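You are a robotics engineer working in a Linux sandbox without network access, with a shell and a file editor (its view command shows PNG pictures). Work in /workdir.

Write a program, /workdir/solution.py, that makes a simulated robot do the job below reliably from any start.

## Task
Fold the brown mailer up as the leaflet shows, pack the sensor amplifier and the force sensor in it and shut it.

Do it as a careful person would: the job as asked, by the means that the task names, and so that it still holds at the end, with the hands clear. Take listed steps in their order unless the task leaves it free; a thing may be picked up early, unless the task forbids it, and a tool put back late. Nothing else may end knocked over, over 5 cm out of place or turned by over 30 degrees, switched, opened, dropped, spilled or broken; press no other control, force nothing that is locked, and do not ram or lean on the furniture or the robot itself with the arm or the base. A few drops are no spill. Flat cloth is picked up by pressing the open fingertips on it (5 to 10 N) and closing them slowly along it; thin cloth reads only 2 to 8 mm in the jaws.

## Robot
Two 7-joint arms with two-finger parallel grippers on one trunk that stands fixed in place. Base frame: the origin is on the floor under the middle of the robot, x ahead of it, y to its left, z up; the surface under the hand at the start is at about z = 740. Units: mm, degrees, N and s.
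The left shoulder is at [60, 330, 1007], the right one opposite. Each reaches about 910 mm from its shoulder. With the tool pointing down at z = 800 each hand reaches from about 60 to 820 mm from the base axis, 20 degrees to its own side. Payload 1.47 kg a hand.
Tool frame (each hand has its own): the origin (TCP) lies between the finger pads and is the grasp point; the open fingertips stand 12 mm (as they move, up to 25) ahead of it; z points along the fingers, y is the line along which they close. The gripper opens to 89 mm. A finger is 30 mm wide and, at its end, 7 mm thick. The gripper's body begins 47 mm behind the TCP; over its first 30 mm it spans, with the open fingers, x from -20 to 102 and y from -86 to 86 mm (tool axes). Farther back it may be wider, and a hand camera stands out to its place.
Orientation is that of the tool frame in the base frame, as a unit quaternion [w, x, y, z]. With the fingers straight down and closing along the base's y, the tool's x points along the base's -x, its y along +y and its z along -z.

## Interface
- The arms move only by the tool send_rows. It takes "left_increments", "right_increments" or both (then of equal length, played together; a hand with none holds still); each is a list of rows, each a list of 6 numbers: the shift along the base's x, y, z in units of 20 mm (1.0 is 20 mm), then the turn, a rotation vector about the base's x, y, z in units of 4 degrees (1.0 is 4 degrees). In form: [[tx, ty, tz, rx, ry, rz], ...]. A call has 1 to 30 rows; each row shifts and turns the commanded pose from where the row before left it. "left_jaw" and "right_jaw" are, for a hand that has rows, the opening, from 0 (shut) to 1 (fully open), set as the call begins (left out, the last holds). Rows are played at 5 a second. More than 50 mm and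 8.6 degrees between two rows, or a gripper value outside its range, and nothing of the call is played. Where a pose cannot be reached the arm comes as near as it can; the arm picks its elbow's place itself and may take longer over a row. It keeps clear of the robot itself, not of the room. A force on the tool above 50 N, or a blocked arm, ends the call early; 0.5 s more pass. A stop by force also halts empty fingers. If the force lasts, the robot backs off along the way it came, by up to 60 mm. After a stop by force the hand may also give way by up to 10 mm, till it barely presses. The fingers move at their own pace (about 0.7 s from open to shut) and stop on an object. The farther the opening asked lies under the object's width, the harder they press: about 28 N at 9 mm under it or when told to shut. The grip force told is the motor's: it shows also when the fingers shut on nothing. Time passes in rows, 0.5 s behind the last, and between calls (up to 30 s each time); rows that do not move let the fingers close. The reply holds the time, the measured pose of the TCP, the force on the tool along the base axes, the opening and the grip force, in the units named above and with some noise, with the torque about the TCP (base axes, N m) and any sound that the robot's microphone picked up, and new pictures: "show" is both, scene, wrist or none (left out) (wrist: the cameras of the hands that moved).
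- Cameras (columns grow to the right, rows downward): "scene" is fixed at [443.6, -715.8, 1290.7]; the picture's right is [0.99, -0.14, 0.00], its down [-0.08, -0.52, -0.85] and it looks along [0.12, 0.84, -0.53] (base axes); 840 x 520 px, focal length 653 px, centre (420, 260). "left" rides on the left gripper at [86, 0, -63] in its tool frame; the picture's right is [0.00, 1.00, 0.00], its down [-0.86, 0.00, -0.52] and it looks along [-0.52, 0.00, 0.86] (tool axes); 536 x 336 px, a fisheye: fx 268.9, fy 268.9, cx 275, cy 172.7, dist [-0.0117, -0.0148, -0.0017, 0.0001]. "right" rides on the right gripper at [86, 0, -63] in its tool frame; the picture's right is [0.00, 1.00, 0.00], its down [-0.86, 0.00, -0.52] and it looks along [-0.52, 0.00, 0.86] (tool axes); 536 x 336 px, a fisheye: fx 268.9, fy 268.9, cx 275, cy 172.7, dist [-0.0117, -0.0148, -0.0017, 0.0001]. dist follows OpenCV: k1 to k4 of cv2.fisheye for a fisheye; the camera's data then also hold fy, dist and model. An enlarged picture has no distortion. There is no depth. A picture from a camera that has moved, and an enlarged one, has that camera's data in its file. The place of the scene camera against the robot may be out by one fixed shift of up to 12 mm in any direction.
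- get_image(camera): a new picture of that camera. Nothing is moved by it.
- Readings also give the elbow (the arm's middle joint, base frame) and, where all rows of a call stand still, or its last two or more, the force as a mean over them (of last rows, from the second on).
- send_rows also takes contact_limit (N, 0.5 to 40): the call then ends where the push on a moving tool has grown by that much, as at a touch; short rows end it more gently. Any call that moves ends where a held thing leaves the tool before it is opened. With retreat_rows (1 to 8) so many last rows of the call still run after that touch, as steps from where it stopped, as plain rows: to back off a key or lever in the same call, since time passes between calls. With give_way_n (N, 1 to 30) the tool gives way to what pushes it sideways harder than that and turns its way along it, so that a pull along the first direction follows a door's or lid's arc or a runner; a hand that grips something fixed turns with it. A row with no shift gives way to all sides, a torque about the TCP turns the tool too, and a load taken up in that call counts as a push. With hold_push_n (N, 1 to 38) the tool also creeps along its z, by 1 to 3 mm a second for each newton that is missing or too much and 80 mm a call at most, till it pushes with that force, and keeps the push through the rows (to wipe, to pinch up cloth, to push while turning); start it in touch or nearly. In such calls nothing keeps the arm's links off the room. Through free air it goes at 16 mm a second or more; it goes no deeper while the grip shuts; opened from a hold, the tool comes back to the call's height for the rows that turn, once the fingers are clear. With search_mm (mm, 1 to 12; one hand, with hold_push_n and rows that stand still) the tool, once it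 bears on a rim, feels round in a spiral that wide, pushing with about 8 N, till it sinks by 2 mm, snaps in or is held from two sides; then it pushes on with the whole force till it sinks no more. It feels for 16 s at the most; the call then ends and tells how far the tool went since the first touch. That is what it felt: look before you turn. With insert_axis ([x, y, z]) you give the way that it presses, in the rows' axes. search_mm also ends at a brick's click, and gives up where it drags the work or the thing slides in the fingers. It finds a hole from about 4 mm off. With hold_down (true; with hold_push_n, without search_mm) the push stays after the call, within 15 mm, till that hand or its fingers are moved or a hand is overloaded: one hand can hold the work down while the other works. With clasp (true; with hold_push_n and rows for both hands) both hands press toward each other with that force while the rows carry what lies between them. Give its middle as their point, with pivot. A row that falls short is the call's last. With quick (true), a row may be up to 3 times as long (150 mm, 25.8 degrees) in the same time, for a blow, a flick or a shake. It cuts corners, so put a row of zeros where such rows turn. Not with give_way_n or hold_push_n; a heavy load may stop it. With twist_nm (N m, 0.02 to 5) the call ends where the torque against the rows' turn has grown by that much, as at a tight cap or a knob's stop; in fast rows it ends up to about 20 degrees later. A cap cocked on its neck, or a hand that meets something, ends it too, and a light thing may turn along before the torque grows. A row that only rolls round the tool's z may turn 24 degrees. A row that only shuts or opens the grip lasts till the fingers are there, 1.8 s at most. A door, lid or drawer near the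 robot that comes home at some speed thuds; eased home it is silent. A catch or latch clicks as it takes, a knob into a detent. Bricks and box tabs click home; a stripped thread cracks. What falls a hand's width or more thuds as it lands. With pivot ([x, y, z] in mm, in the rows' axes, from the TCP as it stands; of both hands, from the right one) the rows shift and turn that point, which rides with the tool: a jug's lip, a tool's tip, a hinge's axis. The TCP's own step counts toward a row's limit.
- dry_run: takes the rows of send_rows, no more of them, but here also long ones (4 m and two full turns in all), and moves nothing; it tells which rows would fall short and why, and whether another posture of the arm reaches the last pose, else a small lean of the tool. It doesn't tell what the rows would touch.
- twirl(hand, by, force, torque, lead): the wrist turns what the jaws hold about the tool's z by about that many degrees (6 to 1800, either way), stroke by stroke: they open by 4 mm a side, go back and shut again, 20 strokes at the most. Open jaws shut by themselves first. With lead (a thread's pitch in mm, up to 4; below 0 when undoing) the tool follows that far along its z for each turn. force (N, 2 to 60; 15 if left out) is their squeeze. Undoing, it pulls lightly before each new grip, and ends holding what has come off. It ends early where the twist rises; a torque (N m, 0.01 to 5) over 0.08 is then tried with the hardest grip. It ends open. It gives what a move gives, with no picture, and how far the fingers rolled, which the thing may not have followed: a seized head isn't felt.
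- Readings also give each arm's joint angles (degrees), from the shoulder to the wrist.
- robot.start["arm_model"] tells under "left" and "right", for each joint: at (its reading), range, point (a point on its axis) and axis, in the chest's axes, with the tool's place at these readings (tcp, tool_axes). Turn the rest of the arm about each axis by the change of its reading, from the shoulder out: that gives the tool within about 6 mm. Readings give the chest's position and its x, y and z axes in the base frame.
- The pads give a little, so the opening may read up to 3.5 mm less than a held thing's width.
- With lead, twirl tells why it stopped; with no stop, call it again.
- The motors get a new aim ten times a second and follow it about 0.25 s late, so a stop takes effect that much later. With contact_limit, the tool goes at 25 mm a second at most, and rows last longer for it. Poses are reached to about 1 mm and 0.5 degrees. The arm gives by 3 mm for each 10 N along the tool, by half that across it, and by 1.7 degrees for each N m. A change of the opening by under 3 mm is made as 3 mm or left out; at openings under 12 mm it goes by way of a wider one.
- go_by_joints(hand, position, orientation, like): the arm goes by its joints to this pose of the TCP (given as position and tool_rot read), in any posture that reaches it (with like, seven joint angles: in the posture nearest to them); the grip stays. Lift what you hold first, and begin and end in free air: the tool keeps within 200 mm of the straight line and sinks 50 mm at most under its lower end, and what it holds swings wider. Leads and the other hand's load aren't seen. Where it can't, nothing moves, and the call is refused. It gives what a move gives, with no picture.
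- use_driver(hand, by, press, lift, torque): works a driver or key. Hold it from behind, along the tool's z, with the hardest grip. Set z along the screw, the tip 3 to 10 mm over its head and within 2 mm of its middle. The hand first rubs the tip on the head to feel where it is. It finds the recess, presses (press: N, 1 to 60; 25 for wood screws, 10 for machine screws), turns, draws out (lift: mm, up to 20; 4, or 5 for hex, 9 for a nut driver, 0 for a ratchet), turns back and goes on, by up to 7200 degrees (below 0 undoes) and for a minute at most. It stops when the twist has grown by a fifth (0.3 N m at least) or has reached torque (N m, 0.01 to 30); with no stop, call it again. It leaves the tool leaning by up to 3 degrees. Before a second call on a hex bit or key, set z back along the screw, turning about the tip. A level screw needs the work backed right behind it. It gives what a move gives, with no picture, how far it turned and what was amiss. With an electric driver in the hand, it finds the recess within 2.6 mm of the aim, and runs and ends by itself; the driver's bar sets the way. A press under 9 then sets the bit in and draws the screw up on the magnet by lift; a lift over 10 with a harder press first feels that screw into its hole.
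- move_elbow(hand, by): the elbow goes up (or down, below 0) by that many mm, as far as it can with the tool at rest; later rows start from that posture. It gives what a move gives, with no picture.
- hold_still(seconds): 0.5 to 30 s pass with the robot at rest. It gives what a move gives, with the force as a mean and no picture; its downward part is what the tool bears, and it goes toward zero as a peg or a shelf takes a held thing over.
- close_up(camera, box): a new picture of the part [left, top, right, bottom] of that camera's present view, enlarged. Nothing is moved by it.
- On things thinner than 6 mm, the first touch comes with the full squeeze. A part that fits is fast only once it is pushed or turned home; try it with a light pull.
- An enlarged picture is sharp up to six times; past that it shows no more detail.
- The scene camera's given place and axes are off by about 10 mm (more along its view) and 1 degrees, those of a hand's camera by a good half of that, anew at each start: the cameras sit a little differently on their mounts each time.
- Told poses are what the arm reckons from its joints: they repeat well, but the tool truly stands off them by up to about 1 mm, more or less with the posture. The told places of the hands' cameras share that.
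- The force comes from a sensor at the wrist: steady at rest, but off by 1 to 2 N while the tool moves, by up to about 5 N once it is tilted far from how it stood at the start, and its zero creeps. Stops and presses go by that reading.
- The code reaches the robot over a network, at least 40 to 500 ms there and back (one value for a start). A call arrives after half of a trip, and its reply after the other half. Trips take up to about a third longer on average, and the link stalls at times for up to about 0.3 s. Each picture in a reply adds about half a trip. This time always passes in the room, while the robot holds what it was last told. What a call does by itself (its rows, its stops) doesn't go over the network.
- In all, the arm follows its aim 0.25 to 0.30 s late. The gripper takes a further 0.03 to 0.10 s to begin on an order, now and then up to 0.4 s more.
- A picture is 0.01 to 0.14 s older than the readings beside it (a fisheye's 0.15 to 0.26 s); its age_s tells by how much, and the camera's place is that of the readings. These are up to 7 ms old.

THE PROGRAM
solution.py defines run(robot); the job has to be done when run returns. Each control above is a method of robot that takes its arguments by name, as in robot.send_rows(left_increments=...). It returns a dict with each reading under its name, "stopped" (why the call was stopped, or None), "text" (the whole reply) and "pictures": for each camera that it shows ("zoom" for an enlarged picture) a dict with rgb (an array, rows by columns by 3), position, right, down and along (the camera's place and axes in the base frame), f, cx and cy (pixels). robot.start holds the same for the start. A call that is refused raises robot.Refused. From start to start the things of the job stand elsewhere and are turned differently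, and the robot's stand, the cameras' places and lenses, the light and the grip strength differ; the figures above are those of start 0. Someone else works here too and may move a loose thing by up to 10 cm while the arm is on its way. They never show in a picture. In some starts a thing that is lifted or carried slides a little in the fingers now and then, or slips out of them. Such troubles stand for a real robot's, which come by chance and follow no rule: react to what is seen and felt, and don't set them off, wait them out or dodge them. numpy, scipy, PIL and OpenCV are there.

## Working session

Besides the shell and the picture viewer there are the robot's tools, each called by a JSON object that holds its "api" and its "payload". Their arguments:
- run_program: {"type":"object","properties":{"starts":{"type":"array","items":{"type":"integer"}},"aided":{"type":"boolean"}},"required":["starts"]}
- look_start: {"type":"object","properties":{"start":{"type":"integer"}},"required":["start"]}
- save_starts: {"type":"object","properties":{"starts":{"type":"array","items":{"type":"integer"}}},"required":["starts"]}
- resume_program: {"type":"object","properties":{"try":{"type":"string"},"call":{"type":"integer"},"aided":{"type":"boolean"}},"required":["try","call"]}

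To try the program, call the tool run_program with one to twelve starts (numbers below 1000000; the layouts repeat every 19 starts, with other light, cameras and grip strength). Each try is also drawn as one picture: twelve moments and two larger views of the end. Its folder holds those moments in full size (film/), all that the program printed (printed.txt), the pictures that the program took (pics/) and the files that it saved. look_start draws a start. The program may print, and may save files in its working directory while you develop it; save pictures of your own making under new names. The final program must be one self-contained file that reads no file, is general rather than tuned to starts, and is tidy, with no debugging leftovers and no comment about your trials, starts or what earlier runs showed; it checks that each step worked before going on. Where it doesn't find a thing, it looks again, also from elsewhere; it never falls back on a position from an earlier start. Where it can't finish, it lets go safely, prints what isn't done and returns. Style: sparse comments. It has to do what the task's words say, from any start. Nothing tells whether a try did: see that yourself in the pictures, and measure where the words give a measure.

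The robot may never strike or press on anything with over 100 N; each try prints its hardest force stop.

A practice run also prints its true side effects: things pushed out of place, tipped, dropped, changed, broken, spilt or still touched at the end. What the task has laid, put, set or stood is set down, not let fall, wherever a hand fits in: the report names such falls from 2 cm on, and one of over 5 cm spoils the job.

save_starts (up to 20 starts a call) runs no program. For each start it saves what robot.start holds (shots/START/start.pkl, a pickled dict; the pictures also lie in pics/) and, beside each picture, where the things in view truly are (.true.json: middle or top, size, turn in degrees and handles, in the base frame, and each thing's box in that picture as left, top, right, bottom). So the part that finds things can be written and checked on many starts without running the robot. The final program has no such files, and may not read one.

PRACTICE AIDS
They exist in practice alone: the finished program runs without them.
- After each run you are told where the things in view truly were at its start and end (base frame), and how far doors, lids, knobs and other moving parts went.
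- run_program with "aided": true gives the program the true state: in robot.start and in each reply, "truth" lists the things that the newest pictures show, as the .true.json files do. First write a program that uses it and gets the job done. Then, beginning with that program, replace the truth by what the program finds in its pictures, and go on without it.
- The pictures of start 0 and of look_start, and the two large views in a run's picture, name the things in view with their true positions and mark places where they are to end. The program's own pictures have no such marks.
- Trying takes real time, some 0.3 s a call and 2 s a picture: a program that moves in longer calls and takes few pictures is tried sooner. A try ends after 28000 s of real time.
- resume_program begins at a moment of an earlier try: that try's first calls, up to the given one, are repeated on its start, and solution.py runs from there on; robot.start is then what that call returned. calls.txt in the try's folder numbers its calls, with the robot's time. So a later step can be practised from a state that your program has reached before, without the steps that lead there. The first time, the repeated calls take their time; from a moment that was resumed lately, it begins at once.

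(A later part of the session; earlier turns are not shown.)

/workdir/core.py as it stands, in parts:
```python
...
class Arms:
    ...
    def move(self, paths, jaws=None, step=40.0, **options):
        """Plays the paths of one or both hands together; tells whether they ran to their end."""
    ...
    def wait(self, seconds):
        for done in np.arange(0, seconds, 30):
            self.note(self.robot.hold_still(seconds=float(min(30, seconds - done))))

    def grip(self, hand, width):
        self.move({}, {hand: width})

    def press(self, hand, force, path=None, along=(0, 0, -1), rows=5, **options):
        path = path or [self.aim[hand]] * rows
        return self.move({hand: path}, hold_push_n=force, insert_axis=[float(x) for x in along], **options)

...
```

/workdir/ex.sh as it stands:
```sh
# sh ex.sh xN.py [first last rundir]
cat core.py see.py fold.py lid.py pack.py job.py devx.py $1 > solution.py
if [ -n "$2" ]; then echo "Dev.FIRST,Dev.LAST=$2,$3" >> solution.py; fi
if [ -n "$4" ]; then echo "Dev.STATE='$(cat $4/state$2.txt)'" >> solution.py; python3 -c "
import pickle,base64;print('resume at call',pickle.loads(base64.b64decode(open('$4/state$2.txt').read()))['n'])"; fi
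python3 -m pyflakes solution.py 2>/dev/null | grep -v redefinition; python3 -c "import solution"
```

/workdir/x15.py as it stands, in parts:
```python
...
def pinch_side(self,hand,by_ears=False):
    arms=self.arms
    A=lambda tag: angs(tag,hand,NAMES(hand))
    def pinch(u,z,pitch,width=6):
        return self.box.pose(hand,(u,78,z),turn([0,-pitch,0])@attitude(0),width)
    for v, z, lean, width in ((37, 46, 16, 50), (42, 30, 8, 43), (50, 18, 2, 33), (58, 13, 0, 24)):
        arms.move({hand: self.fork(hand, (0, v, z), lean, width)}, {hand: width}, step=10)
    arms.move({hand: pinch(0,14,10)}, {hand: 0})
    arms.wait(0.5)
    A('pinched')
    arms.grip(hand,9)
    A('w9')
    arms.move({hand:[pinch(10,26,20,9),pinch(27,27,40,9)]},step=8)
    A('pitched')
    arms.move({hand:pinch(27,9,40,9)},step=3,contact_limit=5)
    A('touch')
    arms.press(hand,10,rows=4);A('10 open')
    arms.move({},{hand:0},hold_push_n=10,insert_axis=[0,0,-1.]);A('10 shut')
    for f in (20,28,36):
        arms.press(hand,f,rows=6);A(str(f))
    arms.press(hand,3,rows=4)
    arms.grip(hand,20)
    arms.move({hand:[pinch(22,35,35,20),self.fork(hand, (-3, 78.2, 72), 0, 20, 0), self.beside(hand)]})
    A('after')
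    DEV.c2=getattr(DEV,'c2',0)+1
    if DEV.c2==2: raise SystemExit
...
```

{"api": "run_program", "payload": {"starts": [114,107,36,117], "aided": true}}

```text
start 114: the program ran to its end; ended at 544 s after 332 calls; force stops 0; side effects: mailer front is still touched; picture: runs/074_start114/film.png
truly, at the start (base frame, mm): brown mailer middle [522.0, -78.0, 741.0], turned -71.0 degrees; sensor amplifier middle [643.0, 229.0, 748.0], turned -108.0 degrees; brown mailer inside top [526.0, -76.0, 742.0], turned -71.0 degrees; force sensor middle [613.0, -271.0, 750.0], turned 84.0 degrees; brown mailer right front ear middle [486.0, -194.0, 741.0], turned to -0.0 degrees (shut 90.0, open 0.0); brown mailer front wall middle [452.0, -102.0, 741.0], turned to -0.0 degrees (shut 90.0, open 0.0); brown mailer right outer wall middle [559.0, -181.0, 741.0], turned to -0.0 degrees (shut 90.0, open 0.0); brown mailer right wall top middle [569.0, -211.0, 741.0], turned to -0.0 degrees (shut 90.0, open 0.0); brown mailer right inner wall middle [579.0, -240.0, 741.0], turned to -0.0 degrees (shut 90.0, open 0.0); brown mailer left inner wall middle [465.0, 85.0, 741.0], turned to -0.0 degrees (shut 90.0, open 0.0); brown mailer left front ear middle [421.0, -9.0, 741.0], turned to -0.0 degrees (shut 90.0, open 0.0); brown mailer left wall top middle [476.0, 56.0, 741.0], turned to -0.0 degrees (shut 90.0, open 0.0); brown mailer right back ear middle [624.0, -146.0, 741.0], turned to 0.0 degrees (shut 90.0, open 0.0); brown mailer left outer wall middle [486.0, 26.0, 741.0], turned to -0.0 degrees (shut 90.0, open 0.0); brown mailer back wall middle [593.0, -53.0, 741.0], turned to 0.0 degrees (shut 90.0, open 0.0); brown mailer left back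 ear middle [559.0, 39.0, 741.0], turned to 0.0 degrees (shut 90.0, open 0.0)
truly, at the end (base frame, mm): brown mailer middle [470.0, -79.0, 742.0], turned -91.0 degrees; sensor amplifier middle [437.0, 331.0, 748.0], turned -180.0 degrees; brown mailer inside top [473.0, -79.0, 744.0], turned -91.0 degrees; force sensor middle [639.0, -290.0, 749.0], turned 78.0 degrees; brown mailer right front ear middle [440.0, -157.0, 769.0], turned to 89.4 degrees (shut 90.0, open 0.0); brown mailer right wall top middle [466.0, -158.0, 800.0], turned to 95.1 degrees (shut 90.0, open 0.0); brown mailer front wall middle [422.0, -78.0, 770.0], turned to 88.7 degrees (shut 90.0, open 0.0); brown mailer right inner wall middle [467.0, -155.0, 772.0], turned to 84.2 degrees (shut 90.0, open 0.0); brown mailer right outer wall middle [467.0, -160.0, 772.0], turned to 89.5 degrees (shut 90.0, open 0.0); brown mailer left wall top middle [469.0, 0.0, 800.0], turned to 92.3 degrees (shut 90.0, open 0.0); brown mailer left lid wing middle [515.0, 14.0, 847.0], turned to -0.0 degrees (shut 90.0, open 0.0); brown mailer left front ear middle [444.0, 0.0, 769.0], turned to 89.4 degrees (shut 90.0, open 0.0); brown mailer back wall middle [515.0, -80.0, 773.0], turned to 89.3 degrees (shut 90.0, open 0.0); brown mailer left outer wall middle [470.0, 2.0, 772.0], turned to 89.5 degrees (shut 90.0, open 0.0); brown mailer right lid wing middle [511.0, -174.0, 847.0], turned to 1.3 degrees (shut 90.0, open 0.0); brown mailer left inner wall middle [470.0, -3.0, 772.0], turned to 87.0 degrees (shut 90.0, open 0.0)
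truly, parts that move: brown mailer right front ear turns from 90 (shut) to 0 (open) degrees: -0 at the start, -3.5 to 143.8 on the way, 89.4 at the end; brown mailer front wall turns from 90 (shut) to 0 (open) degrees: -0 at the start, -33.1 to 140.8 on the way, 88.7 at the end; brown mailer right outer wall turns from 90 (shut) to 0 (open) degrees: -0 at the start, -3.2 to 90.4 on the way, 89.5 at the end; brown mailer right wall top turns from 90 (shut) to 0 (open) degrees: -0 at the start, -0 to 96.4 on the way, 95.1 at the end; brown mailer right inner wall turns from 90 (shut) to 0 (open) degrees: -0 at the start, -0 to 108.3 on the way, 84.2 at the end; brown mailer left inner wall turns from 90 (shut) to 0 (open) degrees: -0 at the start, -0 to 107.4 on the way, 87 at the end; brown mailer left front ear turns from 90 (shut) to 0 (open) degrees: -0 at the start, -3.7 to 146.1 on the way, 89.4 at the end; brown mailer left wall top turns from 90 (shut) to 0 (open) degrees: -0 at the start, -0 to 103.7 on the way, 92.3 at the end

start 107: the program ran to its end; ended at 554 s after 355 calls; force stops 0; side effects: mailer front is still touched; picture: runs/074_start107/film.png
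truly, at the start (base frame, mm): brown mailer middle [432.0, -19.0, 741.0], turned -77.0 degrees; sensor amplifier middle [646.0, 254.0, 748.0], turned 34.0 degrees; brown mailer inside top [436.0, -18.0, 742.0], turned -77.0 degrees; force sensor middle [668.0, -140.0, 749.0], turned -80.0 degrees; brown mailer right inner wall middle [471.0, -186.0, 741.0], turned to -0.0 degrees (shut 90.0, open 0.0); brown mailer right wall top middle [464.0, -156.0, 741.0], turned to -0.0 degrees (shut 90.0, open 0.0); brown mailer right front ear middle [383.0, -131.0, 741.0], turned to -0.0 degrees (shut 90.0, open 0.0); brown mailer right outer wall middle [457.0, -126.0, 741.0], turned to -0.0 degrees (shut 90.0, open 0.0); brown mailer left inner wall middle [392.0, 149.0, 741.0], turned to -0.0 degrees (shut 90.0, open 0.0); brown mailer right back ear middle [525.0, -98.0, 741.0], turned to 0.0 degrees (shut 90.0, open 0.0); brown mailer left wall top middle [399.0, 119.0, 741.0], turned to -0.0 degrees (shut 90.0, open 0.0); brown mailer left back ear middle [481.0, 94.0, 741.0], turned to 0.0 degrees (shut 90.0, open 0.0); brown mailer left lid wing middle [556.0, 107.0, 741.0], turned to 0.0 degrees (shut 90.0, open 0.0); brown mailer front wall middle [359.0, -36.0, 741.0], turned to 0.0 degrees (shut 90.0, open 0.0); brown mailer left outer wall middle [407.0, 88.0, 741.0], turned to -0.0 degrees (shut 90.0, open 0.0); end cap middle [573.0, 450.0, 747.0], turned -90.0 degrees
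truly, at the end (base frame, mm): brown mailer middle [469.0, -55.0, 742.0], turned -90.0 degrees; sensor amplifier middle [439.0, 325.0, 748.0], turned 0.0 degrees; brown mailer inside top [473.0, -55.0, 743.0], turned -90.0 degrees; force sensor middle [683.0, -165.0, 749.0], turned -97.0 degrees; brown mailer right front ear middle [441.0, -133.0, 769.0], turned to 89.4 degrees (shut 90.0, open 0.0); brown mailer right wall top middle [467.0, -134.0, 800.0], turned to 95.1 degrees (shut 90.0, open 0.0); brown mailer front wall middle [422.0, -55.0, 770.0], turned to 88.8 degrees (shut 90.0, open 0.0); brown mailer right inner wall middle [468.0, -131.0, 772.0], turned to 84.1 degrees (shut 90.0, open 0.0); brown mailer right outer wall middle [468.0, -136.0, 771.0], turned to 89.5 degrees (shut 90.0, open 0.0); brown mailer left wall top middle [469.0, 24.0, 800.0], turned to 91.9 degrees (shut 90.0, open 0.0); brown mailer left lid wing middle [514.0, 38.0, 846.0], turned to -0.0 degrees (shut 90.0, open 0.0); brown mailer left front ear middle [443.0, 24.0, 769.0], turned to 89.4 degrees (shut 90.0, open 0.0); brown mailer back wall middle [515.0, -55.0, 772.0], turned to 89.3 degrees (shut 90.0, open 0.0); brown mailer left outer wall middle [469.0, 26.0, 771.0], turned to 89.5 degrees (shut 90.0, open 0.0); brown mailer right lid wing middle [512.0, -149.0, 847.0], turned to 1.2 degrees (shut 90.0, open 0.0); brown mailer left inner wall middle [469.0, 21.0, 772.0], turned to 87.3 degrees (shut 90.0, open 0.0)
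truly, parts that move: brown mailer right inner wall turns from 90 (shut) to 0 (open) degrees: -0 at the start, -0 to 106.8 on the way, 84.1 at the end; brown mailer right wall top turns from 90 (shut) to 0 (open) degrees: -0 at the start, -0 to 96.4 on the way, 95.1 at the end; brown mailer right front ear turns from 90 (shut) to 0 (open) degrees: -0 at the start, -3.7 to 141.3 on the way, 89.4 at the end; brown mailer right outer wall turns from 90 (shut) to 0 (open) degrees: -0 at the start, -3.2 to 90.5 on the way, 89.5 at the end; brown mailer left inner wall turns from 90 (shut) to 0 (open) degrees: -0 at the start, -0 to 106.1 on the way, 87.3 at the end; brown mailer right back ear turns from 90 (shut) to 0 (open) degrees: 0 at the start, 0 to 144 on the way, 89.4 at the end; brown mailer left wall top turns from 90 (shut) to 0 (open) degrees: -0 at the start, -0 to 103.7 on the way, 91.9 at the end; brown mailer left back ear turns from 90 (shut) to 0 (open) degrees: 0 at the start, -0.5 to 144 on the way, 89.5 at the end

start 36: the program ran to its end; ended at 523 s after 338 calls; force stops 0; side effects: mailer front is still touched; picture: runs/074_start36/film.png
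truly, at the start (base frame, mm): brown mailer middle [517.0, 63.0, 741.0], turned -96.0 degrees; sensor amplifier middle [739.0, 337.0, 748.0], turned -39.0 degrees; brown mailer inside top [521.0, 63.0, 742.0], turned -96.0 degrees; force sensor middle [666.0, -116.0, 749.0], turned 62.0 degrees; brown mailer right inner wall middle [500.0, -108.0, 741.0], turned to -0.0 degrees (shut 90.0, open 0.0); brown mailer right wall top middle [503.0, -78.0, 741.0], turned to -0.0 degrees (shut 90.0, open 0.0); brown mailer right front ear middle [435.0, -28.0, 741.0], turned to -0.0 degrees (shut 90.0, open 0.0); brown mailer right outer wall middle [506.0, -46.0, 741.0], turned to -0.0 degrees (shut 90.0, open 0.0); brown mailer right back ear middle [580.0, -42.0, 741.0], turned to 0.0 degrees (shut 90.0, open 0.0); brown mailer front wall middle [443.0, 70.0, 741.0], turned to 0.0 degrees (shut 90.0, open 0.0); brown mailer right lid wing middle [657.0, -45.0, 741.0], turned to 0.0 degrees (shut 90.0, open 0.0); brown mailer back wall middle [592.0, 56.0, 741.0], turned to -0.0 degrees (shut 90.0, open 0.0); brown mailer lid middle [665.0, 48.0, 741.0], turned to -0.0 degrees (shut 90.0, open 0.0); brown mailer left front ear middle [454.0, 168.0, 741.0], turned to -0.0 degrees (shut 90.0, open 0.0)
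truly, at the end (base frame, mm): brown mailer middle [470.0, -54.0, 743.0], turned -90.0 degrees; sensor amplifier middle [470.0, 335.0, 748.0], turned 180.0 degrees; brown mailer inside top [474.0, -54.0, 744.0], turned -90.0 degrees; force sensor middle [688.0, -164.0, 749.0], turned 42.0 degrees; brown mailer right front ear middle [442.0, -132.0, 769.0], turned to 89.4 degrees (shut 90.0, open 0.0); brown mailer right wall top middle [468.0, -132.0, 800.0], turned to 95.1 degrees (shut 90.0, open 0.0); brown mailer right inner wall middle [468.0, -129.0, 772.0], turned to 84.2 degrees (shut 90.0, open 0.0); brown mailer front wall middle [422.0, -53.0, 770.0], turned to 88.8 degrees (shut 90.0, open 0.0); brown mailer right outer wall middle [468.0, -135.0, 772.0], turned to 89.5 degrees (shut 90.0, open 0.0); brown mailer right back ear middle [495.0, -132.0, 771.0], turned to 89.4 degrees (shut 90.0, open 0.0); brown mailer left wall top middle [468.0, 25.0, 800.0], turned to 92.2 degrees (shut 90.0, open 0.0); brown mailer left lid wing middle [514.0, 40.0, 847.0], turned to -0.0 degrees (shut 90.0, open 0.0); brown mailer left front ear middle [443.0, 25.0, 769.0], turned to 89.4 degrees (shut 90.0, open 0.0); brown mailer left outer wall middle [469.0, 28.0, 772.0], turned to 89.5 degrees (shut 90.0, open 0.0); brown mailer back wall middle [515.0, -54.0, 773.0], turned to 89.3 degrees (shut 90.0, open 0.0); brown mailer right lid wing middle [512.0, -148.0, 847.0], turned to 1.3 degrees (shut 90.0, open 0.0)
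truly, parts that move: brown mailer right inner wall turns from 90 (shut) to 0 (open) degrees: -0 at the start, -0 to 108.8 on the way, 84.2 at the end; brown mailer right wall top turns from 90 (shut) to 0 (open) degrees: -0 at the start, -0 to 96.3 on the way, 95.1 at the end; brown mailer right front ear turns from 90 (shut) to 0 (open) degrees: -0 at the start, -4.3 to 143.9 on the way, 89.4 at the end; brown mailer right outer wall turns from 90 (shut) to 0 (open) degrees: -0 at the start, -3 to 90.4 on the way, 89.5 at the end; brown mailer right back ear turns from 90 (shut) to 0 (open) degrees: 0 at the start, 0 to 142.5 on the way, 89.4 at the end; brown mailer front wall turns from 90 (shut) to 0 (open) degrees: 0 at the start, -33 to 141.6 on the way, 88.8 at the end; brown mailer right lid wing turns from 90 (shut) to 0 (open) degrees: 0 at the start, 0 to 1.5 on the way, 1.3 at the end; brown mailer back wall turns from 90 (shut) to 0 (open) degrees: -0 at the start, -0 to 91 on the way, 89.3 at the end

start 117: the program ran to its end; ended at 531 s after 258 calls; force stops 0; side effects: mailer front is still touched; picture: runs/074_start117/film.png
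truly, at the start (base frame, mm): brown mailer middle [510.0, 39.0, 741.0], turned -129.0 degrees; sensor amplifier middle [723.0, 140.0, 748.0], turned -111.0 degrees; brown mailer inside top [513.0, 37.0, 742.0], turned -129.0 degrees; force sensor middle [726.0, -203.0, 749.0], turned -150.0 degrees; lobed disc middle [543.0, -694.0, 745.0], turned -70.0 degrees; brown mailer left front ear middle [514.0, 161.0, 741.0], turned to -0.0 degrees (shut 90.0, open 0.0); brass cam middle [532.0, -777.0, 751.0], turned -118.0 degrees; brown mailer front wall middle [452.0, 86.0, 741.0], turned to 0.0 degrees (shut 90.0, open 0.0); output flange middle [633.0, -700.0, 767.0], turned -90.0 degrees; drive cover middle [598.0, -580.0, 749.0], turned -115.0 degrees; cam bearing middle [603.0, -775.0, 745.0], turned -90.0 degrees; brown mailer left outer wall middle [579.0, 125.0, 741.0], turned to -0.0 degrees (shut 90.0, open 0.0); brown mailer left wall top middle [598.0, 149.0, 741.0], turned to -0.0 degrees (shut 90.0, open 0.0); red bridge middle [528.0, 380.0, 745.0], turned -75.0 degrees; brown mailer right front ear middle [392.0, 8.0, 741.0], turned to -0.0 degrees (shut 90.0, open 0.0); brown mailer left inner wall middle [617.0, 173.0, 741.0], turned to -0.0 degrees (shut 90.0, open 0.0)
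truly, at the end (base frame, mm): brown mailer middle [471.0, -55.0, 742.0], turned -90.0 degrees; sensor amplifier middle [723.0, 140.0, 748.0], turned -111.0 degrees; brown mailer inside top [475.0, -55.0, 744.0], turned -90.0 degrees; force sensor middle [726.0, -203.0, 749.0], turned -150.0 degrees; brown mailer right front ear middle [443.0, -133.0, 769.0], turned to 89.4 degrees (shut 90.0, open 0.0); brown mailer right wall top middle [469.0, -134.0, 800.0], turned to 95.0 degrees (shut 90.0, open 0.0); brown mailer front wall middle [424.0, -55.0, 770.0], turned to 88.7 degrees (shut 90.0, open 0.0); brown mailer right inner wall middle [470.0, -131.0, 772.0], turned to 84.2 degrees (shut 90.0, open 0.0); brown mailer right outer wall middle [470.0, -136.0, 772.0], turned to 89.5 degrees (shut 90.0, open 0.0); brown mailer left wall top middle [470.0, 24.0, 800.0], turned to 91.0 degrees (shut 90.0, open 0.0); brown mailer left lid wing middle [516.0, 39.0, 847.0], turned to 0.0 degrees (shut 90.0, open 0.0); brown mailer left front ear middle [444.0, 24.0, 769.0], turned to 89.4 degrees (shut 90.0, open 0.0); brown mailer back wall middle [517.0, -55.0, 773.0], turned to 89.4 degrees (shut 90.0, open 0.0); brown mailer left outer wall middle [471.0, 26.0, 772.0], turned to 89.5 degrees (shut 90.0, open 0.0); brown mailer left inner wall middle [471.0, 21.0, 772.0], turned to 88.3 degrees (shut 90.0, open 0.0); brown mailer right lid wing middle [514.0, -149.0, 847.0], turned to 1.3 degrees (shut 90.0, open 0.0)
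truly, parts that move: brown mailer left front ear turns from 90 (shut) to 0 (open) degrees: -0 at the start, -4.6 to 142.8 on the way, 89.4 at the end; brown mailer front wall turns from 90 (shut) to 0 (open) degrees: 0 at the start, -34.3 to 141.7 on the way, 88.7 at the end; brown mailer left outer wall turns from 90 (shut) to 0 (open) degrees: -0 at the start, -2.8 to 90.4 on the way, 89.5 at the end; brown mailer left wall top turns from 90 (shut) to 0 (open) degrees: -0 at the start, -0 to 103.5 on the way, 91 at the end; brown mailer right front ear turns from 90 (shut) to 0 (open) degrees: -0 at the start, -4.4 to 145.4 on the way, 89.4 at the end; brown mailer left inner wall turns from 90 (shut) to 0 (open) degrees: -0 at the start, -0 to 109.7 on the way, 88.3 at the end; brown mailer right inner wall turns from 90 (shut) to 0 (open) degrees: -0 at the start, -0 to 107.1 on the way, 84.2 at the end; brown mailer right lid wing turns from 90 (shut) to 0 (open) degrees: 0 at the start, 0 to 1.5 on the way, 1.3 at the end
```

```bash
cd /workdir; for s in 114 107 36 117; do echo "---- $s"; sed -n '/^== 3/,$p' runs/074_start$s/dev.txt | cut -c1-190 | grep -v "left the tool"; done
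```

```text
---- 114
== 3 roll_sides #225 t408 gap 83 slack 153
#231 [469.2 -77.9  -0.5] err [ 0.1  1.  -0.3] q1.02 back 84/83 lid -1/-0
     Rfe 82 Rwing 2
#234 [469.2 -77.9  -0.5] err [ 0.1  1.  -0.3] q1.02 back 84/83 lid -1/-0
  #249 pinched [90.0, 72.0, 108.3, 80.2, 87.0] [ -0.3 -78.5  13.3] F [-0.1 -2.9 -0.6] w 6.5 g 17.6 ([470.0, -78.0, 741.0], 0)
  #251 w9 [89.6, 72.9, 103.7, 80.2, 87.1] [ -0.4 -77.8  13.2] F [ 0.2 -1.1 -0.4] w 9.6 g 0.8 ([470.0, -78.0, 741.0], 0)
  #253 pitched [89.5, 73.6, 102.7, 79.9, 86.6] [ 26.7 -77.8  27.1] F [-1.8  0.7 -0.8] w 9.1 g 0.9 ([470.0, -78.0, 741.0], 0)
  #254 row 4 (right hand): the force on the tool changed by as much as was asked; the commanded pose now l
  #255 touch [89.5, 74.8, 101.6, 79.9, 87.0] [ 27.5 -78.2  23.8] F [-0.3  0.9  0.1] w 9.6 g 0.5 ([470.0, -79.0, 741.0], 0)
  #257 10 open [89.6, 74.7, 101.7, 79.9, 87.0] [ 27.2 -77.7  22.7] F [-1.5 -1.4  9.4] w 9.6 g 0.5 ([469.0, -79.0, 741.0], 0)
  #259 10 shut [89.7, 74.3, 106.0, 79.9, 87.1] [ 27.4 -78.8  22.9] F [-1.5 -2.3  9.3] w 6.7 g 19.4 ([469.0, -78.0, 741.0], 0)
  #261 20 [89.9, 74.5, 105.8, 79.9, 87.1] [ 27.5 -78.5  22.9] F [-3.2 -5.1 20.5] w 6.7 g 19.0 ([469.0, -78.0, 741.0], 0)
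  #263 28 [89.9, 77.5, 102.8, 80.0, 87.0] [ 27.7 -78.3  22.6] F [-4.5 -6.  28.2] w 6.7 g 19.1 ([470.0, -78.0, 741.0], 0)
  #265 36 [89.9, 83.6, 96.8, 80.4, 86.9] [ 27.9 -78.   21.8] F [-5.9 -8.  34.2] w 6.7 g 19.8 ([470.0, -78.0, 741.0], 0)
  #269 after [89.5, 81.5, 97.7, 80.8, 87.1] [ -30.9 -129.3   98.9] F [-0.3 -0.5 -0.8] w 19.7 g 0.1 ([469.0, -79.0, 741.0], 0)
#272 [469.2 -78.1  -0.6] err [0.3 0.5 0.3] q1.00 right outer 88 right top 90/82 right inner 90/98 back 82/81 lid -1/-0
     Rfe 89
  #280 heard: click
   seat R [ -3.5 -66.3 49.1] F[-3.1 -1.5 13.6] w0.0
#285 [468.6 -78.9  -0.6] err [-0.7  0.1  0.1] q0.94 right outer 90/90 lid 4
     Rbe 89 Rinner 84 Rtop 95
#291 [468.3 -80.6  -0.8] err [-0.7 -1.8 -0. ] q1.03 back 92/91 lid 1/1
     Router 90
  #308 pinched [90.2, 72.9, 107.4, None, 87.7] [-0.5 79.7 13.8] F [0.5 3.6 1.3] w 6.5 g 27.9 ([469.0, -80.0, 741.0], 0)
  #312 w9 [90.1, 81.7, 97.6, None, 87.5] [-0.9 78.8 13.1] F [ 0.3  2.3 -0.5] w 9.1 g 1.0 ([469.0, -80.0, 741.0], 0)
  #316 pitched [90.3, 84.1, 95.2, 88.8, 86.8] [26.  78.3 26.9] F [-1.2  1.5 -0.9] w 8.9 g 0.7 ([471.0, -80.0, 741.0], 0)
  #317 heard: click | row 4 (left hand): the force on the tool changed by as much as was asked; the commanded pose now li
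  #318 touch [90.0, 88.0, 91.3, 89.1, 87.7] [26.9 78.2 23.6] F [-0.4  0.9  0.1] w 8.9 g 1.0 ([470.0, -80.0, 742.0], 1)
  #320 10 open [90.4, 90.2, 89.1, 89.1, 87.4] [27.3 77.8 22.5] F [-0.8  3.1  9.9] w 9.1 g 1.6 ([470.0, -80.0, 741.0], 0)
  #322 10 shut [89.8, 91.6, 88.9, 89.2, 87.4] [27.6 78.8 22.2] F [-1.1  4.4 10.4] w 7.2 g 28.5 ([470.0, -81.0, 741.0], 0)
  #324 20 [90.1, 91.6, 88.9, 89.2, 87.4] [27.8 78.2 22.3] F [-3.7  7.3 19.3] w 7.2 g 28.3 ([470.0, -81.0, 741.0], 0)
  #326 28 [90.3, 91.6, 88.8, 89.2, 87.4] [28.1 77.8 22.2] F [-4.1  8.  26.7] w 7.2 g 27.8 ([470.0, -81.0, 741.0], 0)
  #328 36 [90.4, 91.8, 88.7, 89.2, 87.3] [28.5 77.3 22.3] F [-6.6 11.3 35.3] w 6.7 g 28.1 ([470.0, -82.0, 741.0], 0)
  #332 after [89.5, 92.3, 87.0, 89.3, 88.7] [-31.1 129.5  98.7] F [-0.1 -0.4 -0.5] w 19.7 g 0.1 ([469.0, -79.0, 742.0], 2)
---- 107
== 3 roll_sides #243 t420 gap 84 slack 156
#249 [469.1 -53.5  -0.6] err [-0.1  0.5 -0.4] q1.06 back 84/83 lid -1/-0
     Rfe 80 Rwing 2
#252 [469.2 -53.4  -0.7] err [ 0.   0.5 -0.5] q1.04 back 84/83 lid -1/-0
  #267 pinched [89.9, 73.5, 106.7, 79.9, 86.9] [ -0.2 -78.3  13.6] F [-0.9 -2.8  0.6] w 6.4 g 5.0 ([470.0, -53.0, 741.0], 0)
  #269 w9 [89.8, 73.6, 105.5, 79.9, 86.9] [ -0.5 -77.7  13.4] F [-0.8 -2.1  0.3] w 8.4 g 1.1 ([470.0, -54.0, 741.0], 0)
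  #271 pitched [89.6, 73.0, 104.3, 79.7, 86.3] [ 26.6 -77.8  26.9] F [-1.9 -1.2  0.1] w 8.4 g 0.5 ([470.0, -54.0, 741.0], 0)
  #272 row 4 (right hand): the force on the tool changed by as much as was asked; the commanded pose now l
  #273 touch [89.6, 74.3, 102.8, 79.7, 86.6] [ 26.8 -77.6  23.3] F [-1.  -0.9  1. ] w 8.8 g 1.4 ([470.0, -54.0, 741.0], 0)
  #275 10 open [89.7, 74.2, 102.9, 79.7, 86.5] [ 26.9 -77.5  22.8] F [-2.5 -3.1  9.9] w 8.8 g 1.2 ([470.0, -54.0, 741.0], 0)
  #277 10 shut [89.7, 74.4, 105.9, 79.7, 86.6] [ 27.3 -78.2  22.9] F [-2.5 -3.1  9.6] w 6.8 g 18.9 ([470.0, -53.0, 741.0], 0)
  #279 20 [89.8, 74.6, 105.7, 79.8, 86.6] [ 27.4 -78.   22.9] F [-3.5 -6.  20. ] w 6.8 g 18.4 ([470.0, -53.0, 741.0], 0)
  #281 28 [89.9, 77.8, 102.6, 79.9, 86.5] [ 27.6 -77.7  22.6] F [-5.5 -7.1 28.1] w 6.8 g 18.3 ([470.0, -53.0, 741.0], 0)
  #283 36 [89.8, 83.5, 96.9, 80.3, 86.3] [ 28.  -77.3  22.1] F [-7.6 -8.9 35.6] w 6.8 g 18.5 ([470.0, -52.0, 741.0], 0)
  #287 after [89.5, 81.0, 98.2, 80.7, 86.6] [ -30.3 -130.1  100.3] F [-0.7 -0.3 -0.6] w 19.6 g 0.1 ([470.0, -54.0, 741.0], 0)
#290 [469.2 -53.6  -0.4] err [-0.7  0.3 -0.4] q1.00 right outer 89 right top 90/81 right inner 90/98 back 81/81 lid -1/-0
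     Rfe 89
  #298 heard: click
   seat R [ -3.2 -66.5 49.2] F[-5. -2.5 12.2] w0.0
#303 [469.2 -54.9  -0.4] err [-0.5 -0.9 -0.2] q0.89 right outer 91/90 lid 8
     Rbe 89 Rinner 84 Rtop 95
#309 [468.7 -56.   -0.1] err [-0.3 -1.7  0. ] q1.01 back 91/90 lid 1/1
     Router 90
  #326 pinched [90.2, 74.3, 106.1, None, 87.9] [-0.4 79.  13.5] F [0.9 2.6 1.4] w 6.4 g 23.0 ([469.0, -55.0, 741.0], 0)
  #328 w9 [89.8, 82.2, 97.0, 88.8, 88.0] [-0.3 78.1 13.1] F [-0.   1.8  0.1] w 9.2 g 1.0 ([470.0, -55.0, 742.0], 1)
  #332 pitched [89.6, 84.3, 95.0, None, 88.0] [26.7 78.5 26.8] F [0.6 1.3 0.8] w 8.8 g 0.4 ([470.0, -55.0, 742.0], 1)
  #333 heard: click | row 4 (left hand): the force on the tool changed by as much as was asked; the commanded pose now li
  #336 touch [89.6, 88.9, 90.4, None, 88.1] [27.  78.  22.9] F [0.5 1.  1.7] w 9.2 g 0.4 ([470.0, -56.0, 742.0], 1)
  #338 10 open [90.0, 88.9, 90.3, 89.2, 87.7] [27.6 77.4 22.3] F [0.6 1.8 8.9] w 9.2 g 0.9 ([469.0, -56.0, 741.0], 0)
  #342 10 shut [89.8, 90.1, 90.4, None, 87.8] [27.5 78.5 22.3] F [0.3 3.1 9.3] w 7.2 g 23.0 ([469.0, -56.0, 741.0], 0)
  #346 20 [90.1, 90.1, 90.4, None, 87.8] [27.9 78.  22.1] F [-2.6  6.1 18.7] w 7.2 g 23.1 ([469.0, -56.0, 741.0], 0)
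  #349 28 [90.3, 90.1, 90.4, 89.3, 87.7] [28.5 77.4 22.2] F [-4.   7.6 26.8] w 7.2 g 23.0 ([470.0, -57.0, 741.0], 0)
  #351 36 [90.4, 91.7, 88.8, 89.3, 87.7] [28.8 77.  22. ] F [-5.3 10.6 35.1] w 6.8 g 23.0 ([470.0, -57.0, 741.0], 0)
  #355 after [89.5, 91.9, 87.3, 89.3, 88.7] [-29.8 130.   99.2] F [0.7 0.1 0.1] w 19.6 g 0.0 ([469.0, -55.0, 742.0], 1)
---- 36
== 3 roll_sides #225 t393 gap 83 slack 156
#231 [469.8 -53.2  -0.5] err [-0.3  0.4 -0.2] q1.07 back 84/83 lid -1/-0
     Rfe 82 Rwing 2
#234 [469.8 -53.2  -0.5] err [-0.3  0.5 -0.2] q1.07 back 84/83 lid -1/-0
  #249 pinched [90.1, 71.7, 108.5, 79.1, 86.9] [ -0.1 -78.2  13.6] F [-0.5 -2.4  0. ] w 6.5 g 26.8 ([471.0, -53.0, 741.0], 0)
  #251 w9 [89.7, 68.5, 108.8, 79.1, 86.8] [  0.  -77.9  13.5] F [-0.4  0.5 -0.2] w 8.8 g 0.3 ([470.0, -54.0, 741.0], 0)
  #253 pitched [89.6, 70.4, 106.8, 79.0, 86.5] [ 26.8 -77.8  26.9] F [-0.8  0.7  0.1] w 8.8 g 0.1 ([471.0, -53.0, 741.0], 0)
  #254 row 3 (right hand): the force on the tool changed by as much as was asked; the commanded pose now l
  #255 touch [89.6, 72.8, 104.5, 79.0, 86.9] [ 26.9 -77.5  23.6] F [-0.8 -0.2  1.8] w 8.8 g 0.4 ([471.0, -53.0, 741.0], 0)
  #257 10 open [89.7, 74.1, 103.0, 79.0, 86.8] [ 26.5 -77.1  22.5] F [-2.1 -0.7  8.9] w 8.8 g 1.0 ([471.0, -53.0, 741.0], 0)
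  #259 10 shut [89.7, 73.3, 107.0, 79.1, 86.9] [ 26.7 -77.8  22.5] F [-1.6 -1.8 10. ] w 6.8 g 20.7 ([470.0, -52.0, 741.0], 0)
  #261 20 [89.8, 73.4, 106.9, 79.2, 86.9] [ 26.9 -77.6  22.5] F [-3.8 -4.2 18.5] w 6.5 g 20.9 ([471.0, -52.0, 741.0], 0)
  #263 28 [89.9, 73.7, 106.5, 79.3, 86.8] [ 27.2 -77.6  22.6] F [-6.5 -7.5 29.5] w 6.5 g 21.2 ([471.0, -52.0, 741.0], 0)
  #265 36 [89.9, 77.1, 103.2, 79.5, 86.7] [ 27.4 -77.2  22.3] F [-6.6 -8.1 35.7] w 6.8 g 21.6 ([471.0, -52.0, 741.0], 0)
  #269 after [89.6, 76.7, 102.4, 79.8, 86.9] [ -30.6 -130.2   99.9] F [-0.4 -0.4 -0.2] w 19.6 g 0.1 ([470.0, -53.0, 741.0], 0)
#272 [470.2 -53.   -0.4] err [ 0.1 -0.  -0.2] q0.99 right outer 88 right top 90/77 right inner 90/102 back 81/80 lid -1/-0
     Rfe 89
  #280 heard: click
   seat R [ -3. -67. 49.5] F[-3.6 -2.1 12.2] w0.0
#285 [469.5 -54.7  -0.3] err [-1.2 -1.7 -0.1] q0.88 right outer 91/90 lid 9
     Rbe 89 Rinner 84 Rtop 95
#291 [469.5 -55.   -0.3] err [-0.3 -1.9 -0.1] q1.06 back 91/90 lid 2/1
     Router 90
  #308 pinched [90.0, 73.8, 106.5, 89.0, 87.9] [-0.2 79.5 14.6] F [1.  2.8 0.5] w 6.5 g 26.8 ([470.0, -54.0, 742.0], 1)
  #310 w9 [89.6, 81.9, 97.3, 89.0, 87.9] [-0.5 78.5 13.7] F [-0.3  1.4 -1. ] w 8.8 g 0.9 ([470.0, -54.0, 742.0], 1)
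  #314 pitched [89.6, 84.2, 95.1, None, 87.4] [27.4 78.1 27. ] F [-0.4  1.1 -1. ] w 8.8 g 0.3 ([471.0, -54.0, 742.0], 1)
  #315 heard: click | row 4 (left hand): the force on the tool changed by as much as was asked; the commanded pose now li
  #316 touch [89.5, 88.4, 90.9, 89.1, 87.5] [27.  78.5 23.1] F [-0.1  1.  -0.2] w 8.8 g 0.4 ([470.0, -54.0, 742.0], 1)
  #318 10 open [90.1, 90.4, 88.9, 89.2, 87.2] [27.1 77.6 22.1] F [-0.3  2.5  9.4] w 9.2 g 1.8 ([470.0, -54.0, 741.0], 0)
  #322 10 shut [89.8, 91.9, 88.6, None, 87.4] [27.4 78.8 22. ] F [-1.4  3.9 10.3] w 7.1 g 26.8 ([470.0, -54.0, 741.0], 0)
  #326 20 [90.1, 91.9, 88.6, None, 87.4] [27.7 78.3 22. ] F [-3.7  6.6 19.3] w 7.1 g 27.3 ([470.0, -55.0, 741.0], 0)
  #330 28 [90.4, 91.8, 88.6, None, 87.3] [28.  77.7 21.9] F [-6.1  9.6 28.2] w 6.8 g 27.2 ([470.0, -55.0, 741.0], 0)
  #332 36 [90.4, 91.9, 88.6, 89.2, 87.2] [28.4 77.3 21.8] F [-7.7 11.  36.4] w 6.8 g 26.9 ([471.0, -56.0, 741.0], 0)
  #338 after [89.5, 92.2, None, 89.3, 88.8] [-30.5 129.1  98.6] F [-0.1  0.1 -0.7] w 19.6 g 0.1 ([470.0, -54.0, 743.0], 2)
---- 117
== 3 roll_sides #151 t349 gap 85 slack 155
#157 [471.  -54.3  -0.6] err [0.1 1.2 0.2] q1.04 back 84/83 lid -1/-0
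     Rfe 83 Rwing 2
#160 [471.1 -54.3  -0.6] err [0.2 1.1 0.2] q1.04 back 84/83 lid -1/-0
  #175 pinched [90.0, 73.3, 107.0, 81.2, 86.8] [ -0.1 -78.7  13.6] F [-0.1 -3.   1.1] w 6.5 g 5.1 ([471.0, -54.0, 741.0], 0)
  #177 w9 [89.7, 74.3, 104.8, 81.2, 86.7] [  0.  -78.   13.8] F [ 0.  -1.3 -0.4] w 8.4 g 0.2 ([472.0, -55.0, 741.0], 0)
  #179 pitched [89.6, 75.5, 103.6, 80.7, 86.4] [ 26.6 -78.2  26.9] F [-0.7 -1.  -0.7] w 8.4 g 0.4 ([472.0, -55.0, 741.0], 0)
  #180 row 3 (right hand): the force on the tool changed by as much as was asked; the commanded pose now l
  #181 touch [89.5, 80.8, 98.4, 80.7, 86.5] [ 26.2 -78.   23.4] F [-0.7 -0.5  1.8] w 8.4 g 0.5 ([471.0, -55.0, 741.0], 0)
  #183 10 open [89.8, 84.9, 94.4, 80.9, 86.6] [ 26.7 -77.7  22.7] F [-1.7 -2.2  9.3] w 8.4 g 1.0 ([472.0, -55.0, 741.0], 0)
  #185 10 shut [89.6, 85.4, 95.1, 81.2, 86.6] [ 27.1 -78.6  22.3] F [-1.5 -3.3  9.3] w 6.8 g 27.7 ([472.0, -54.0, 741.0], 0)
  #187 20 [89.9, 85.4, 95.1, 81.5, 86.6] [ 27.3 -78.3  22.3] F [-2.7 -5.1 19.7] w 6.8 g 28.1 ([472.0, -54.0, 741.0], 0)
  #189 28 [90.2, 85.4, 95.1, 81.7, 86.5] [ 27.4 -77.8  22.3] F [-4.6 -7.  27.8] w 6.8 g 27.5 ([472.0, -54.0, 741.0], 0)
  #191 36 [90.4, 85.7, 94.8, 81.9, 86.4] [ 27.7 -77.2  22.3] F [-6.3 -9.4 35.8] w 6.8 g 28.1 ([472.0, -53.0, 741.0], 0)
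  #195 after [89.5, 85.9, 93.3, 82.1, 86.6] [ -29.9 -129.4   99. ] F [ 0.2  0.  -0.2] w 19.5 g 0.1 ([471.0, -55.0, 741.0], 0)
#198 [471.6 -54.3  -0.5] err [-0.3  0.6 -0.4] q1.01 right outer 89 right top 90/86 right inner 90 back 83/82 lid -0/-0
     Rfe 89
  #206 heard: click
   seat R [ -2.9 -66.6 49.1] F[-2.9 -2.8 14.5] w0.0
#211 [471.1 -55.1  -0.3] err [-0.6 -0.1 -0.1] q0.84 right outer 90/90 lid 9
     Rbe 89 Rinner 84 Rtop 95
#217 [472.7 -54.7   0.2] err [1.8 0.2 0.1] q1.03 back 92/91 lid 0/0
     Router 90
  #234 pinched [90.0, 70.6, 109.7, None, 87.2] [ 0.1 77.9 14. ] F [0.4 0.3 2.6] w 6.5 g 28.1 ([471.0, -55.0, 741.0], 0)
  #238 w9 [89.6, 80.5, 99.0, None, 87.4] [ 0.  78.  13.3] F [-0.5 -0.4 -0.1] w 8.7 g 0.4 ([472.0, -55.0, 741.0], 0)
  #242 pitched [89.6, 84.0, 95.9, 89.0, 88.1] [27.1 78.1 26.9] F [-0.5 -0.9 -0.1] w 8.7 g 0.3 ([471.0, -55.0, 742.0], 1)
  #243 heard: click | row 4 (left hand): the force on the tool changed by as much as was asked; the commanded pose now li
  #244 touch [89.5, 88.8, 90.5, 89.1, 88.3] [27.4 77.3 23.7] F [-0.5  0.1  1.3] w 8.4 g 0.1 ([471.0, -55.0, 742.0], 1)
  #246 10 open [90.4, 88.8, 90.5, 89.2, 88.3] [27.4 76.2 22.8] F [-0.6  0.2  9.5] w 8.4 g 0.0 ([471.0, -55.0, 742.0], 1)
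  #248 10 shut [89.8, 90.6, 89.9, 89.3, 88.2] [27.4 76.9 22.8] F [-0.4  0.6  9.1] w 6.8 g 27.9 ([471.0, -55.0, 742.0], 1)
  #250 20 [90.0, 90.6, 89.9, 89.3, 87.7] [27.9 76.2 21.8] F [-2.   3.8 20. ] w 6.8 g 28.0 ([471.0, -56.0, 741.0], 0)
  #252 28 [90.0, 90.7, 89.8, 89.3, 87.5] [28.1 75.9 21.6] F [-2.5  4.4 26.7] w 6.8 g 27.2 ([471.0, -56.0, 741.0], 0)
  #254 36 [90.3, 90.8, 89.6, 89.3, 87.3] [28.4 75.4 21.4] F [-5.2  7.2 35.5] w 6.8 g 27.7 ([472.0, -56.0, 741.0], 0)
  #258 after [89.5, 91.0, 88.3, 89.4, 88.7] [-29.8 129.8  98.5] F [0.1 0.3 0.2] w 20.5 g 0.0 ([471.0, -55.0, 742.0], 2)
```

```bash
cd /workdir
python3 - <<'E'
s=open('x15.py').read()
a=s.index("    arms.move({hand: pinch(0,14,10)}"); b=s.index("    arms.press(hand,3,rows=4)")
s=s[:a]+'''    arms.move({hand: pinch(0,14,10)}, {hand: 0})
    arms.wait(0.5)
    arms.grip(hand,9)
    arms.move({hand:[pinch(10,26,20,9),pinch(27,26,40,9)]},step=8)
    arms.grip(hand,4)
    A('light')
    for f in (10,18):
        arms.press(hand,f,rows=6);A(str(f))
    arms.move({},{hand:9},hold_push_n=14,insert_axis=[0,0,-1.]);A('14 open')
'''+s[b:]
open('x16.py','w').write(s)
E
sh ex.sh x16.py 3 3 runs/074_start36
```

```text
resume at call 225
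```

{"api": "resume_program", "payload": {"try": "074_start36", "call": 225, "aided": true}}

```text
start 36: the program ran to its end; ended at 518 s after 91 calls; force stops 0; side effects: mailer front is still touched; picture: runs/075_start36/film.png
truly, at the start (base frame, mm): brown mailer middle [517.0, 63.0, 741.0], turned -96.0 degrees; sensor amplifier middle [739.0, 337.0, 748.0], turned -39.0 degrees; brown mailer inside top [521.0, 63.0, 742.0], turned -96.0 degrees; force sensor middle [666.0, -116.0, 749.0], turned 62.0 degrees; brown mailer right inner wall middle [500.0, -108.0, 741.0], turned to -0.0 degrees (shut 90.0, open 0.0); brown mailer right wall top middle [503.0, -78.0, 741.0], turned to -0.0 degrees (shut 90.0, open 0.0); brown mailer right front ear middle [435.0, -28.0, 741.0], turned to -0.0 degrees (shut 90.0, open 0.0); brown mailer right outer wall middle [506.0, -46.0, 741.0], turned to -0.0 degrees (shut 90.0, open 0.0); brown mailer right back ear middle [580.0, -42.0, 741.0], turned to 0.0 degrees (shut 90.0, open 0.0); brown mailer front wall middle [443.0, 70.0, 741.0], turned to 0.0 degrees (shut 90.0, open 0.0); brown mailer right lid wing middle [657.0, -45.0, 741.0], turned to 0.0 degrees (shut 90.0, open 0.0); brown mailer back wall middle [592.0, 56.0, 741.0], turned to -0.0 degrees (shut 90.0, open 0.0); brown mailer lid middle [665.0, 48.0, 741.0], turned to -0.0 degrees (shut 90.0, open 0.0); brown mailer left front ear middle [454.0, 168.0, 741.0], turned to -0.0 degrees (shut 90.0, open 0.0)
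truly, at the end (base frame, mm): brown mailer middle [469.0, -53.0, 742.0], turned -90.0 degrees; sensor amplifier middle [470.0, 335.0, 748.0], turned 180.0 degrees; brown mailer inside top [473.0, -53.0, 743.0], turned -90.0 degrees; force sensor middle [688.0, -164.0, 749.0], turned 42.0 degrees; brown mailer right front ear middle [441.0, -132.0, 769.0], turned to 89.4 degrees (shut 90.0, open 0.0); brown mailer right wall top middle [467.0, -132.0, 800.0], turned to 95.0 degrees (shut 90.0, open 0.0); brown mailer right inner wall middle [468.0, -129.0, 772.0], turned to 84.3 degrees (shut 90.0, open 0.0); brown mailer front wall middle [422.0, -53.0, 770.0], turned to 88.8 degrees (shut 90.0, open 0.0); brown mailer right outer wall middle [468.0, -134.0, 771.0], turned to 89.5 degrees (shut 90.0, open 0.0); brown mailer right back ear middle [495.0, -132.0, 770.0], turned to 89.4 degrees (shut 90.0, open 0.0); brown mailer left wall top middle [468.0, 26.0, 800.0], turned to 95.1 degrees (shut 90.0, open 0.0); brown mailer left lid wing middle [513.0, 41.0, 847.0], turned to -0.0 degrees (shut 90.0, open 0.0); brown mailer left front ear middle [442.0, 26.0, 769.0], turned to 89.4 degrees (shut 90.0, open 0.0); brown mailer left outer wall middle [468.0, 28.0, 772.0], turned to 89.5 degrees (shut 90.0, open 0.0); brown mailer back wall middle [515.0, -53.0, 773.0], turned to 89.2 degrees (shut 90.0, open 0.0); brown mailer right lid wing middle [512.0, -147.0, 847.0], turned to 1.3 degrees (shut 90.0, open 0.0)
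truly, parts that move: brown mailer right inner wall turns from 90 (shut) to 0 (open) degrees: -0 at the start, -0 to 109.7 on the way, 84.3 at the end; brown mailer right wall top turns from 90 (shut) to 0 (open) degrees: -0 at the start, -0 to 96.3 on the way, 95 at the end; brown mailer right front ear turns from 90 (shut) to 0 (open) degrees: -0 at the start, -4.3 to 143.9 on the way, 89.4 at the end; brown mailer right outer wall turns from 90 (shut) to 0 (open) degrees: -0 at the start, -3 to 90.4 on the way, 89.5 at the end; brown mailer right back ear turns from 90 (shut) to 0 (open) degrees: 0 at the start, 0 to 142.5 on the way, 89.4 at the end; brown mailer front wall turns from 90 (shut) to 0 (open) degrees: 0 at the start, -33 to 141.6 on the way, 88.8 at the end; brown mailer right lid wing turns from 90 (shut) to 0 (open) degrees: 0 at the start, 0 to 1.5 on the way, 1.3 at the end; brown mailer back wall turns from 90 (shut) to 0 (open) degrees: -0 at the start, -0 to 91.2 on the way, 89.2 at the end
```

```bash
cd /workdir; cat runs/075*/dev.txt | cut -c1-190 | grep -v "left the tool"
```

```text
== 3 roll_sides #225 t393 gap 999 slack 999
#231 [469.7 -53.1  -0.5] err [-0.4  0.5 -0.2] q1.07 back 84/83 lid -1/-0
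     Lbe 82 Lfe 83 Rbe 80 Rfe 82 Rwing 2 front 87
#234 [469.7 -53.2  -0.5] err [-0.2  0.4 -0.3] q1.06 back 84/83 lid -1/-0
  #252 light [89.8, 70.5, 109.7, 79.0, 87.3] [ 27.  -78.4  26.1] F [-0.1 -1.7 -0.1] w 6.5 g 4.6 ([470.0, -53.0, 741.0], 0)
  #254 10 [89.8, 72.7, 107.6, 79.1, 87.3] [ 27.7 -78.   24.4] F [-1.4 -2.4  9.9] w 6.8 g 5.8 ([470.0, -53.0, 741.0], 0)
  #256 18 [89.7, 77.1, 103.2, 79.2, 87.2] [ 27.9 -78.1  23.8] F [-3.6 -4.4 17.8] w 6.8 g 6.3 ([470.0, -52.0, 741.0], 0)
  #258 14 open [89.8, 80.2, 99.0, 79.4, 87.3] [ 27.4 -77.   22.2] F [-2.4 -3.3 15.3] w 8.3 g 0.1 ([470.0, -52.0, 741.0], 0)
  #262 after [89.6, 77.4, 101.8, 79.6, 87.2] [ -30.7 -130.1   99.1] F [-0.2  0.4 -0.1] w 20.4 g 0.0 ([470.0, -54.0, 741.0], 0)
#265 [469.8 -53.4  -0.3] err [-0.1  0.1 -0.2] q0.92 right outer 89 right top 90/77 right inner 90/102 back 81/80 lid -1/-0
     Rfe 89
  #273 heard: click
   seat R [ -2.2 -66.4 49.4] F[-2.8 -1.4 14.3] w0.0
#278 [468.9 -54.6  -0.3] err [-1.1 -1.3 -0.3] q0.82 right outer 91/90 lid 8
     Rbe 89 Rinner 84 Rtop 95
#284 [468.6 -55.4  -0.2] err [-0.4 -2.  -0.1] q1.07 back 91/90 lid 1/1
     Router 90
  #304 light [89.9, 85.8, 94.7, None, 87.2] [28.1 79.1 25.5] F [ 0.6  2.7 -1. ] w 6.8 g 7.0 ([469.0, -54.0, 741.0], 0)
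  #305 heard: click
  #306 10 [90.4, 88.2, 92.2, 89.1, 87.2] [28.6 78.7 23.9] F [-2.6  5.4 10.4] w 6.8 g 7.0 ([470.0, -55.0, 741.0], 0)
  #308 18 [90.4, 93.1, 87.4, 89.1, 87.2] [28.7 78.3 23.1] F [-4.6  7.7 17.4] w 6.8 g 6.9 ([470.0, -55.0, 741.0], 0)
  #310 14 open [90.5, 95.1, 84.2, 89.1, 87.3] [28.2 77.3 21.3] F [-3.1  6.4 15.1] w 8.8 g 0.4 ([470.0, -55.0, 741.0], 0)
  #316 after [89.5, 95.1, None, 89.2, 88.8] [-31.3 130.9  97.4] F [-0.6  0.7 -0.8] w 19.6 g 0.0 ([469.0, -53.0, 742.0], 2)
```

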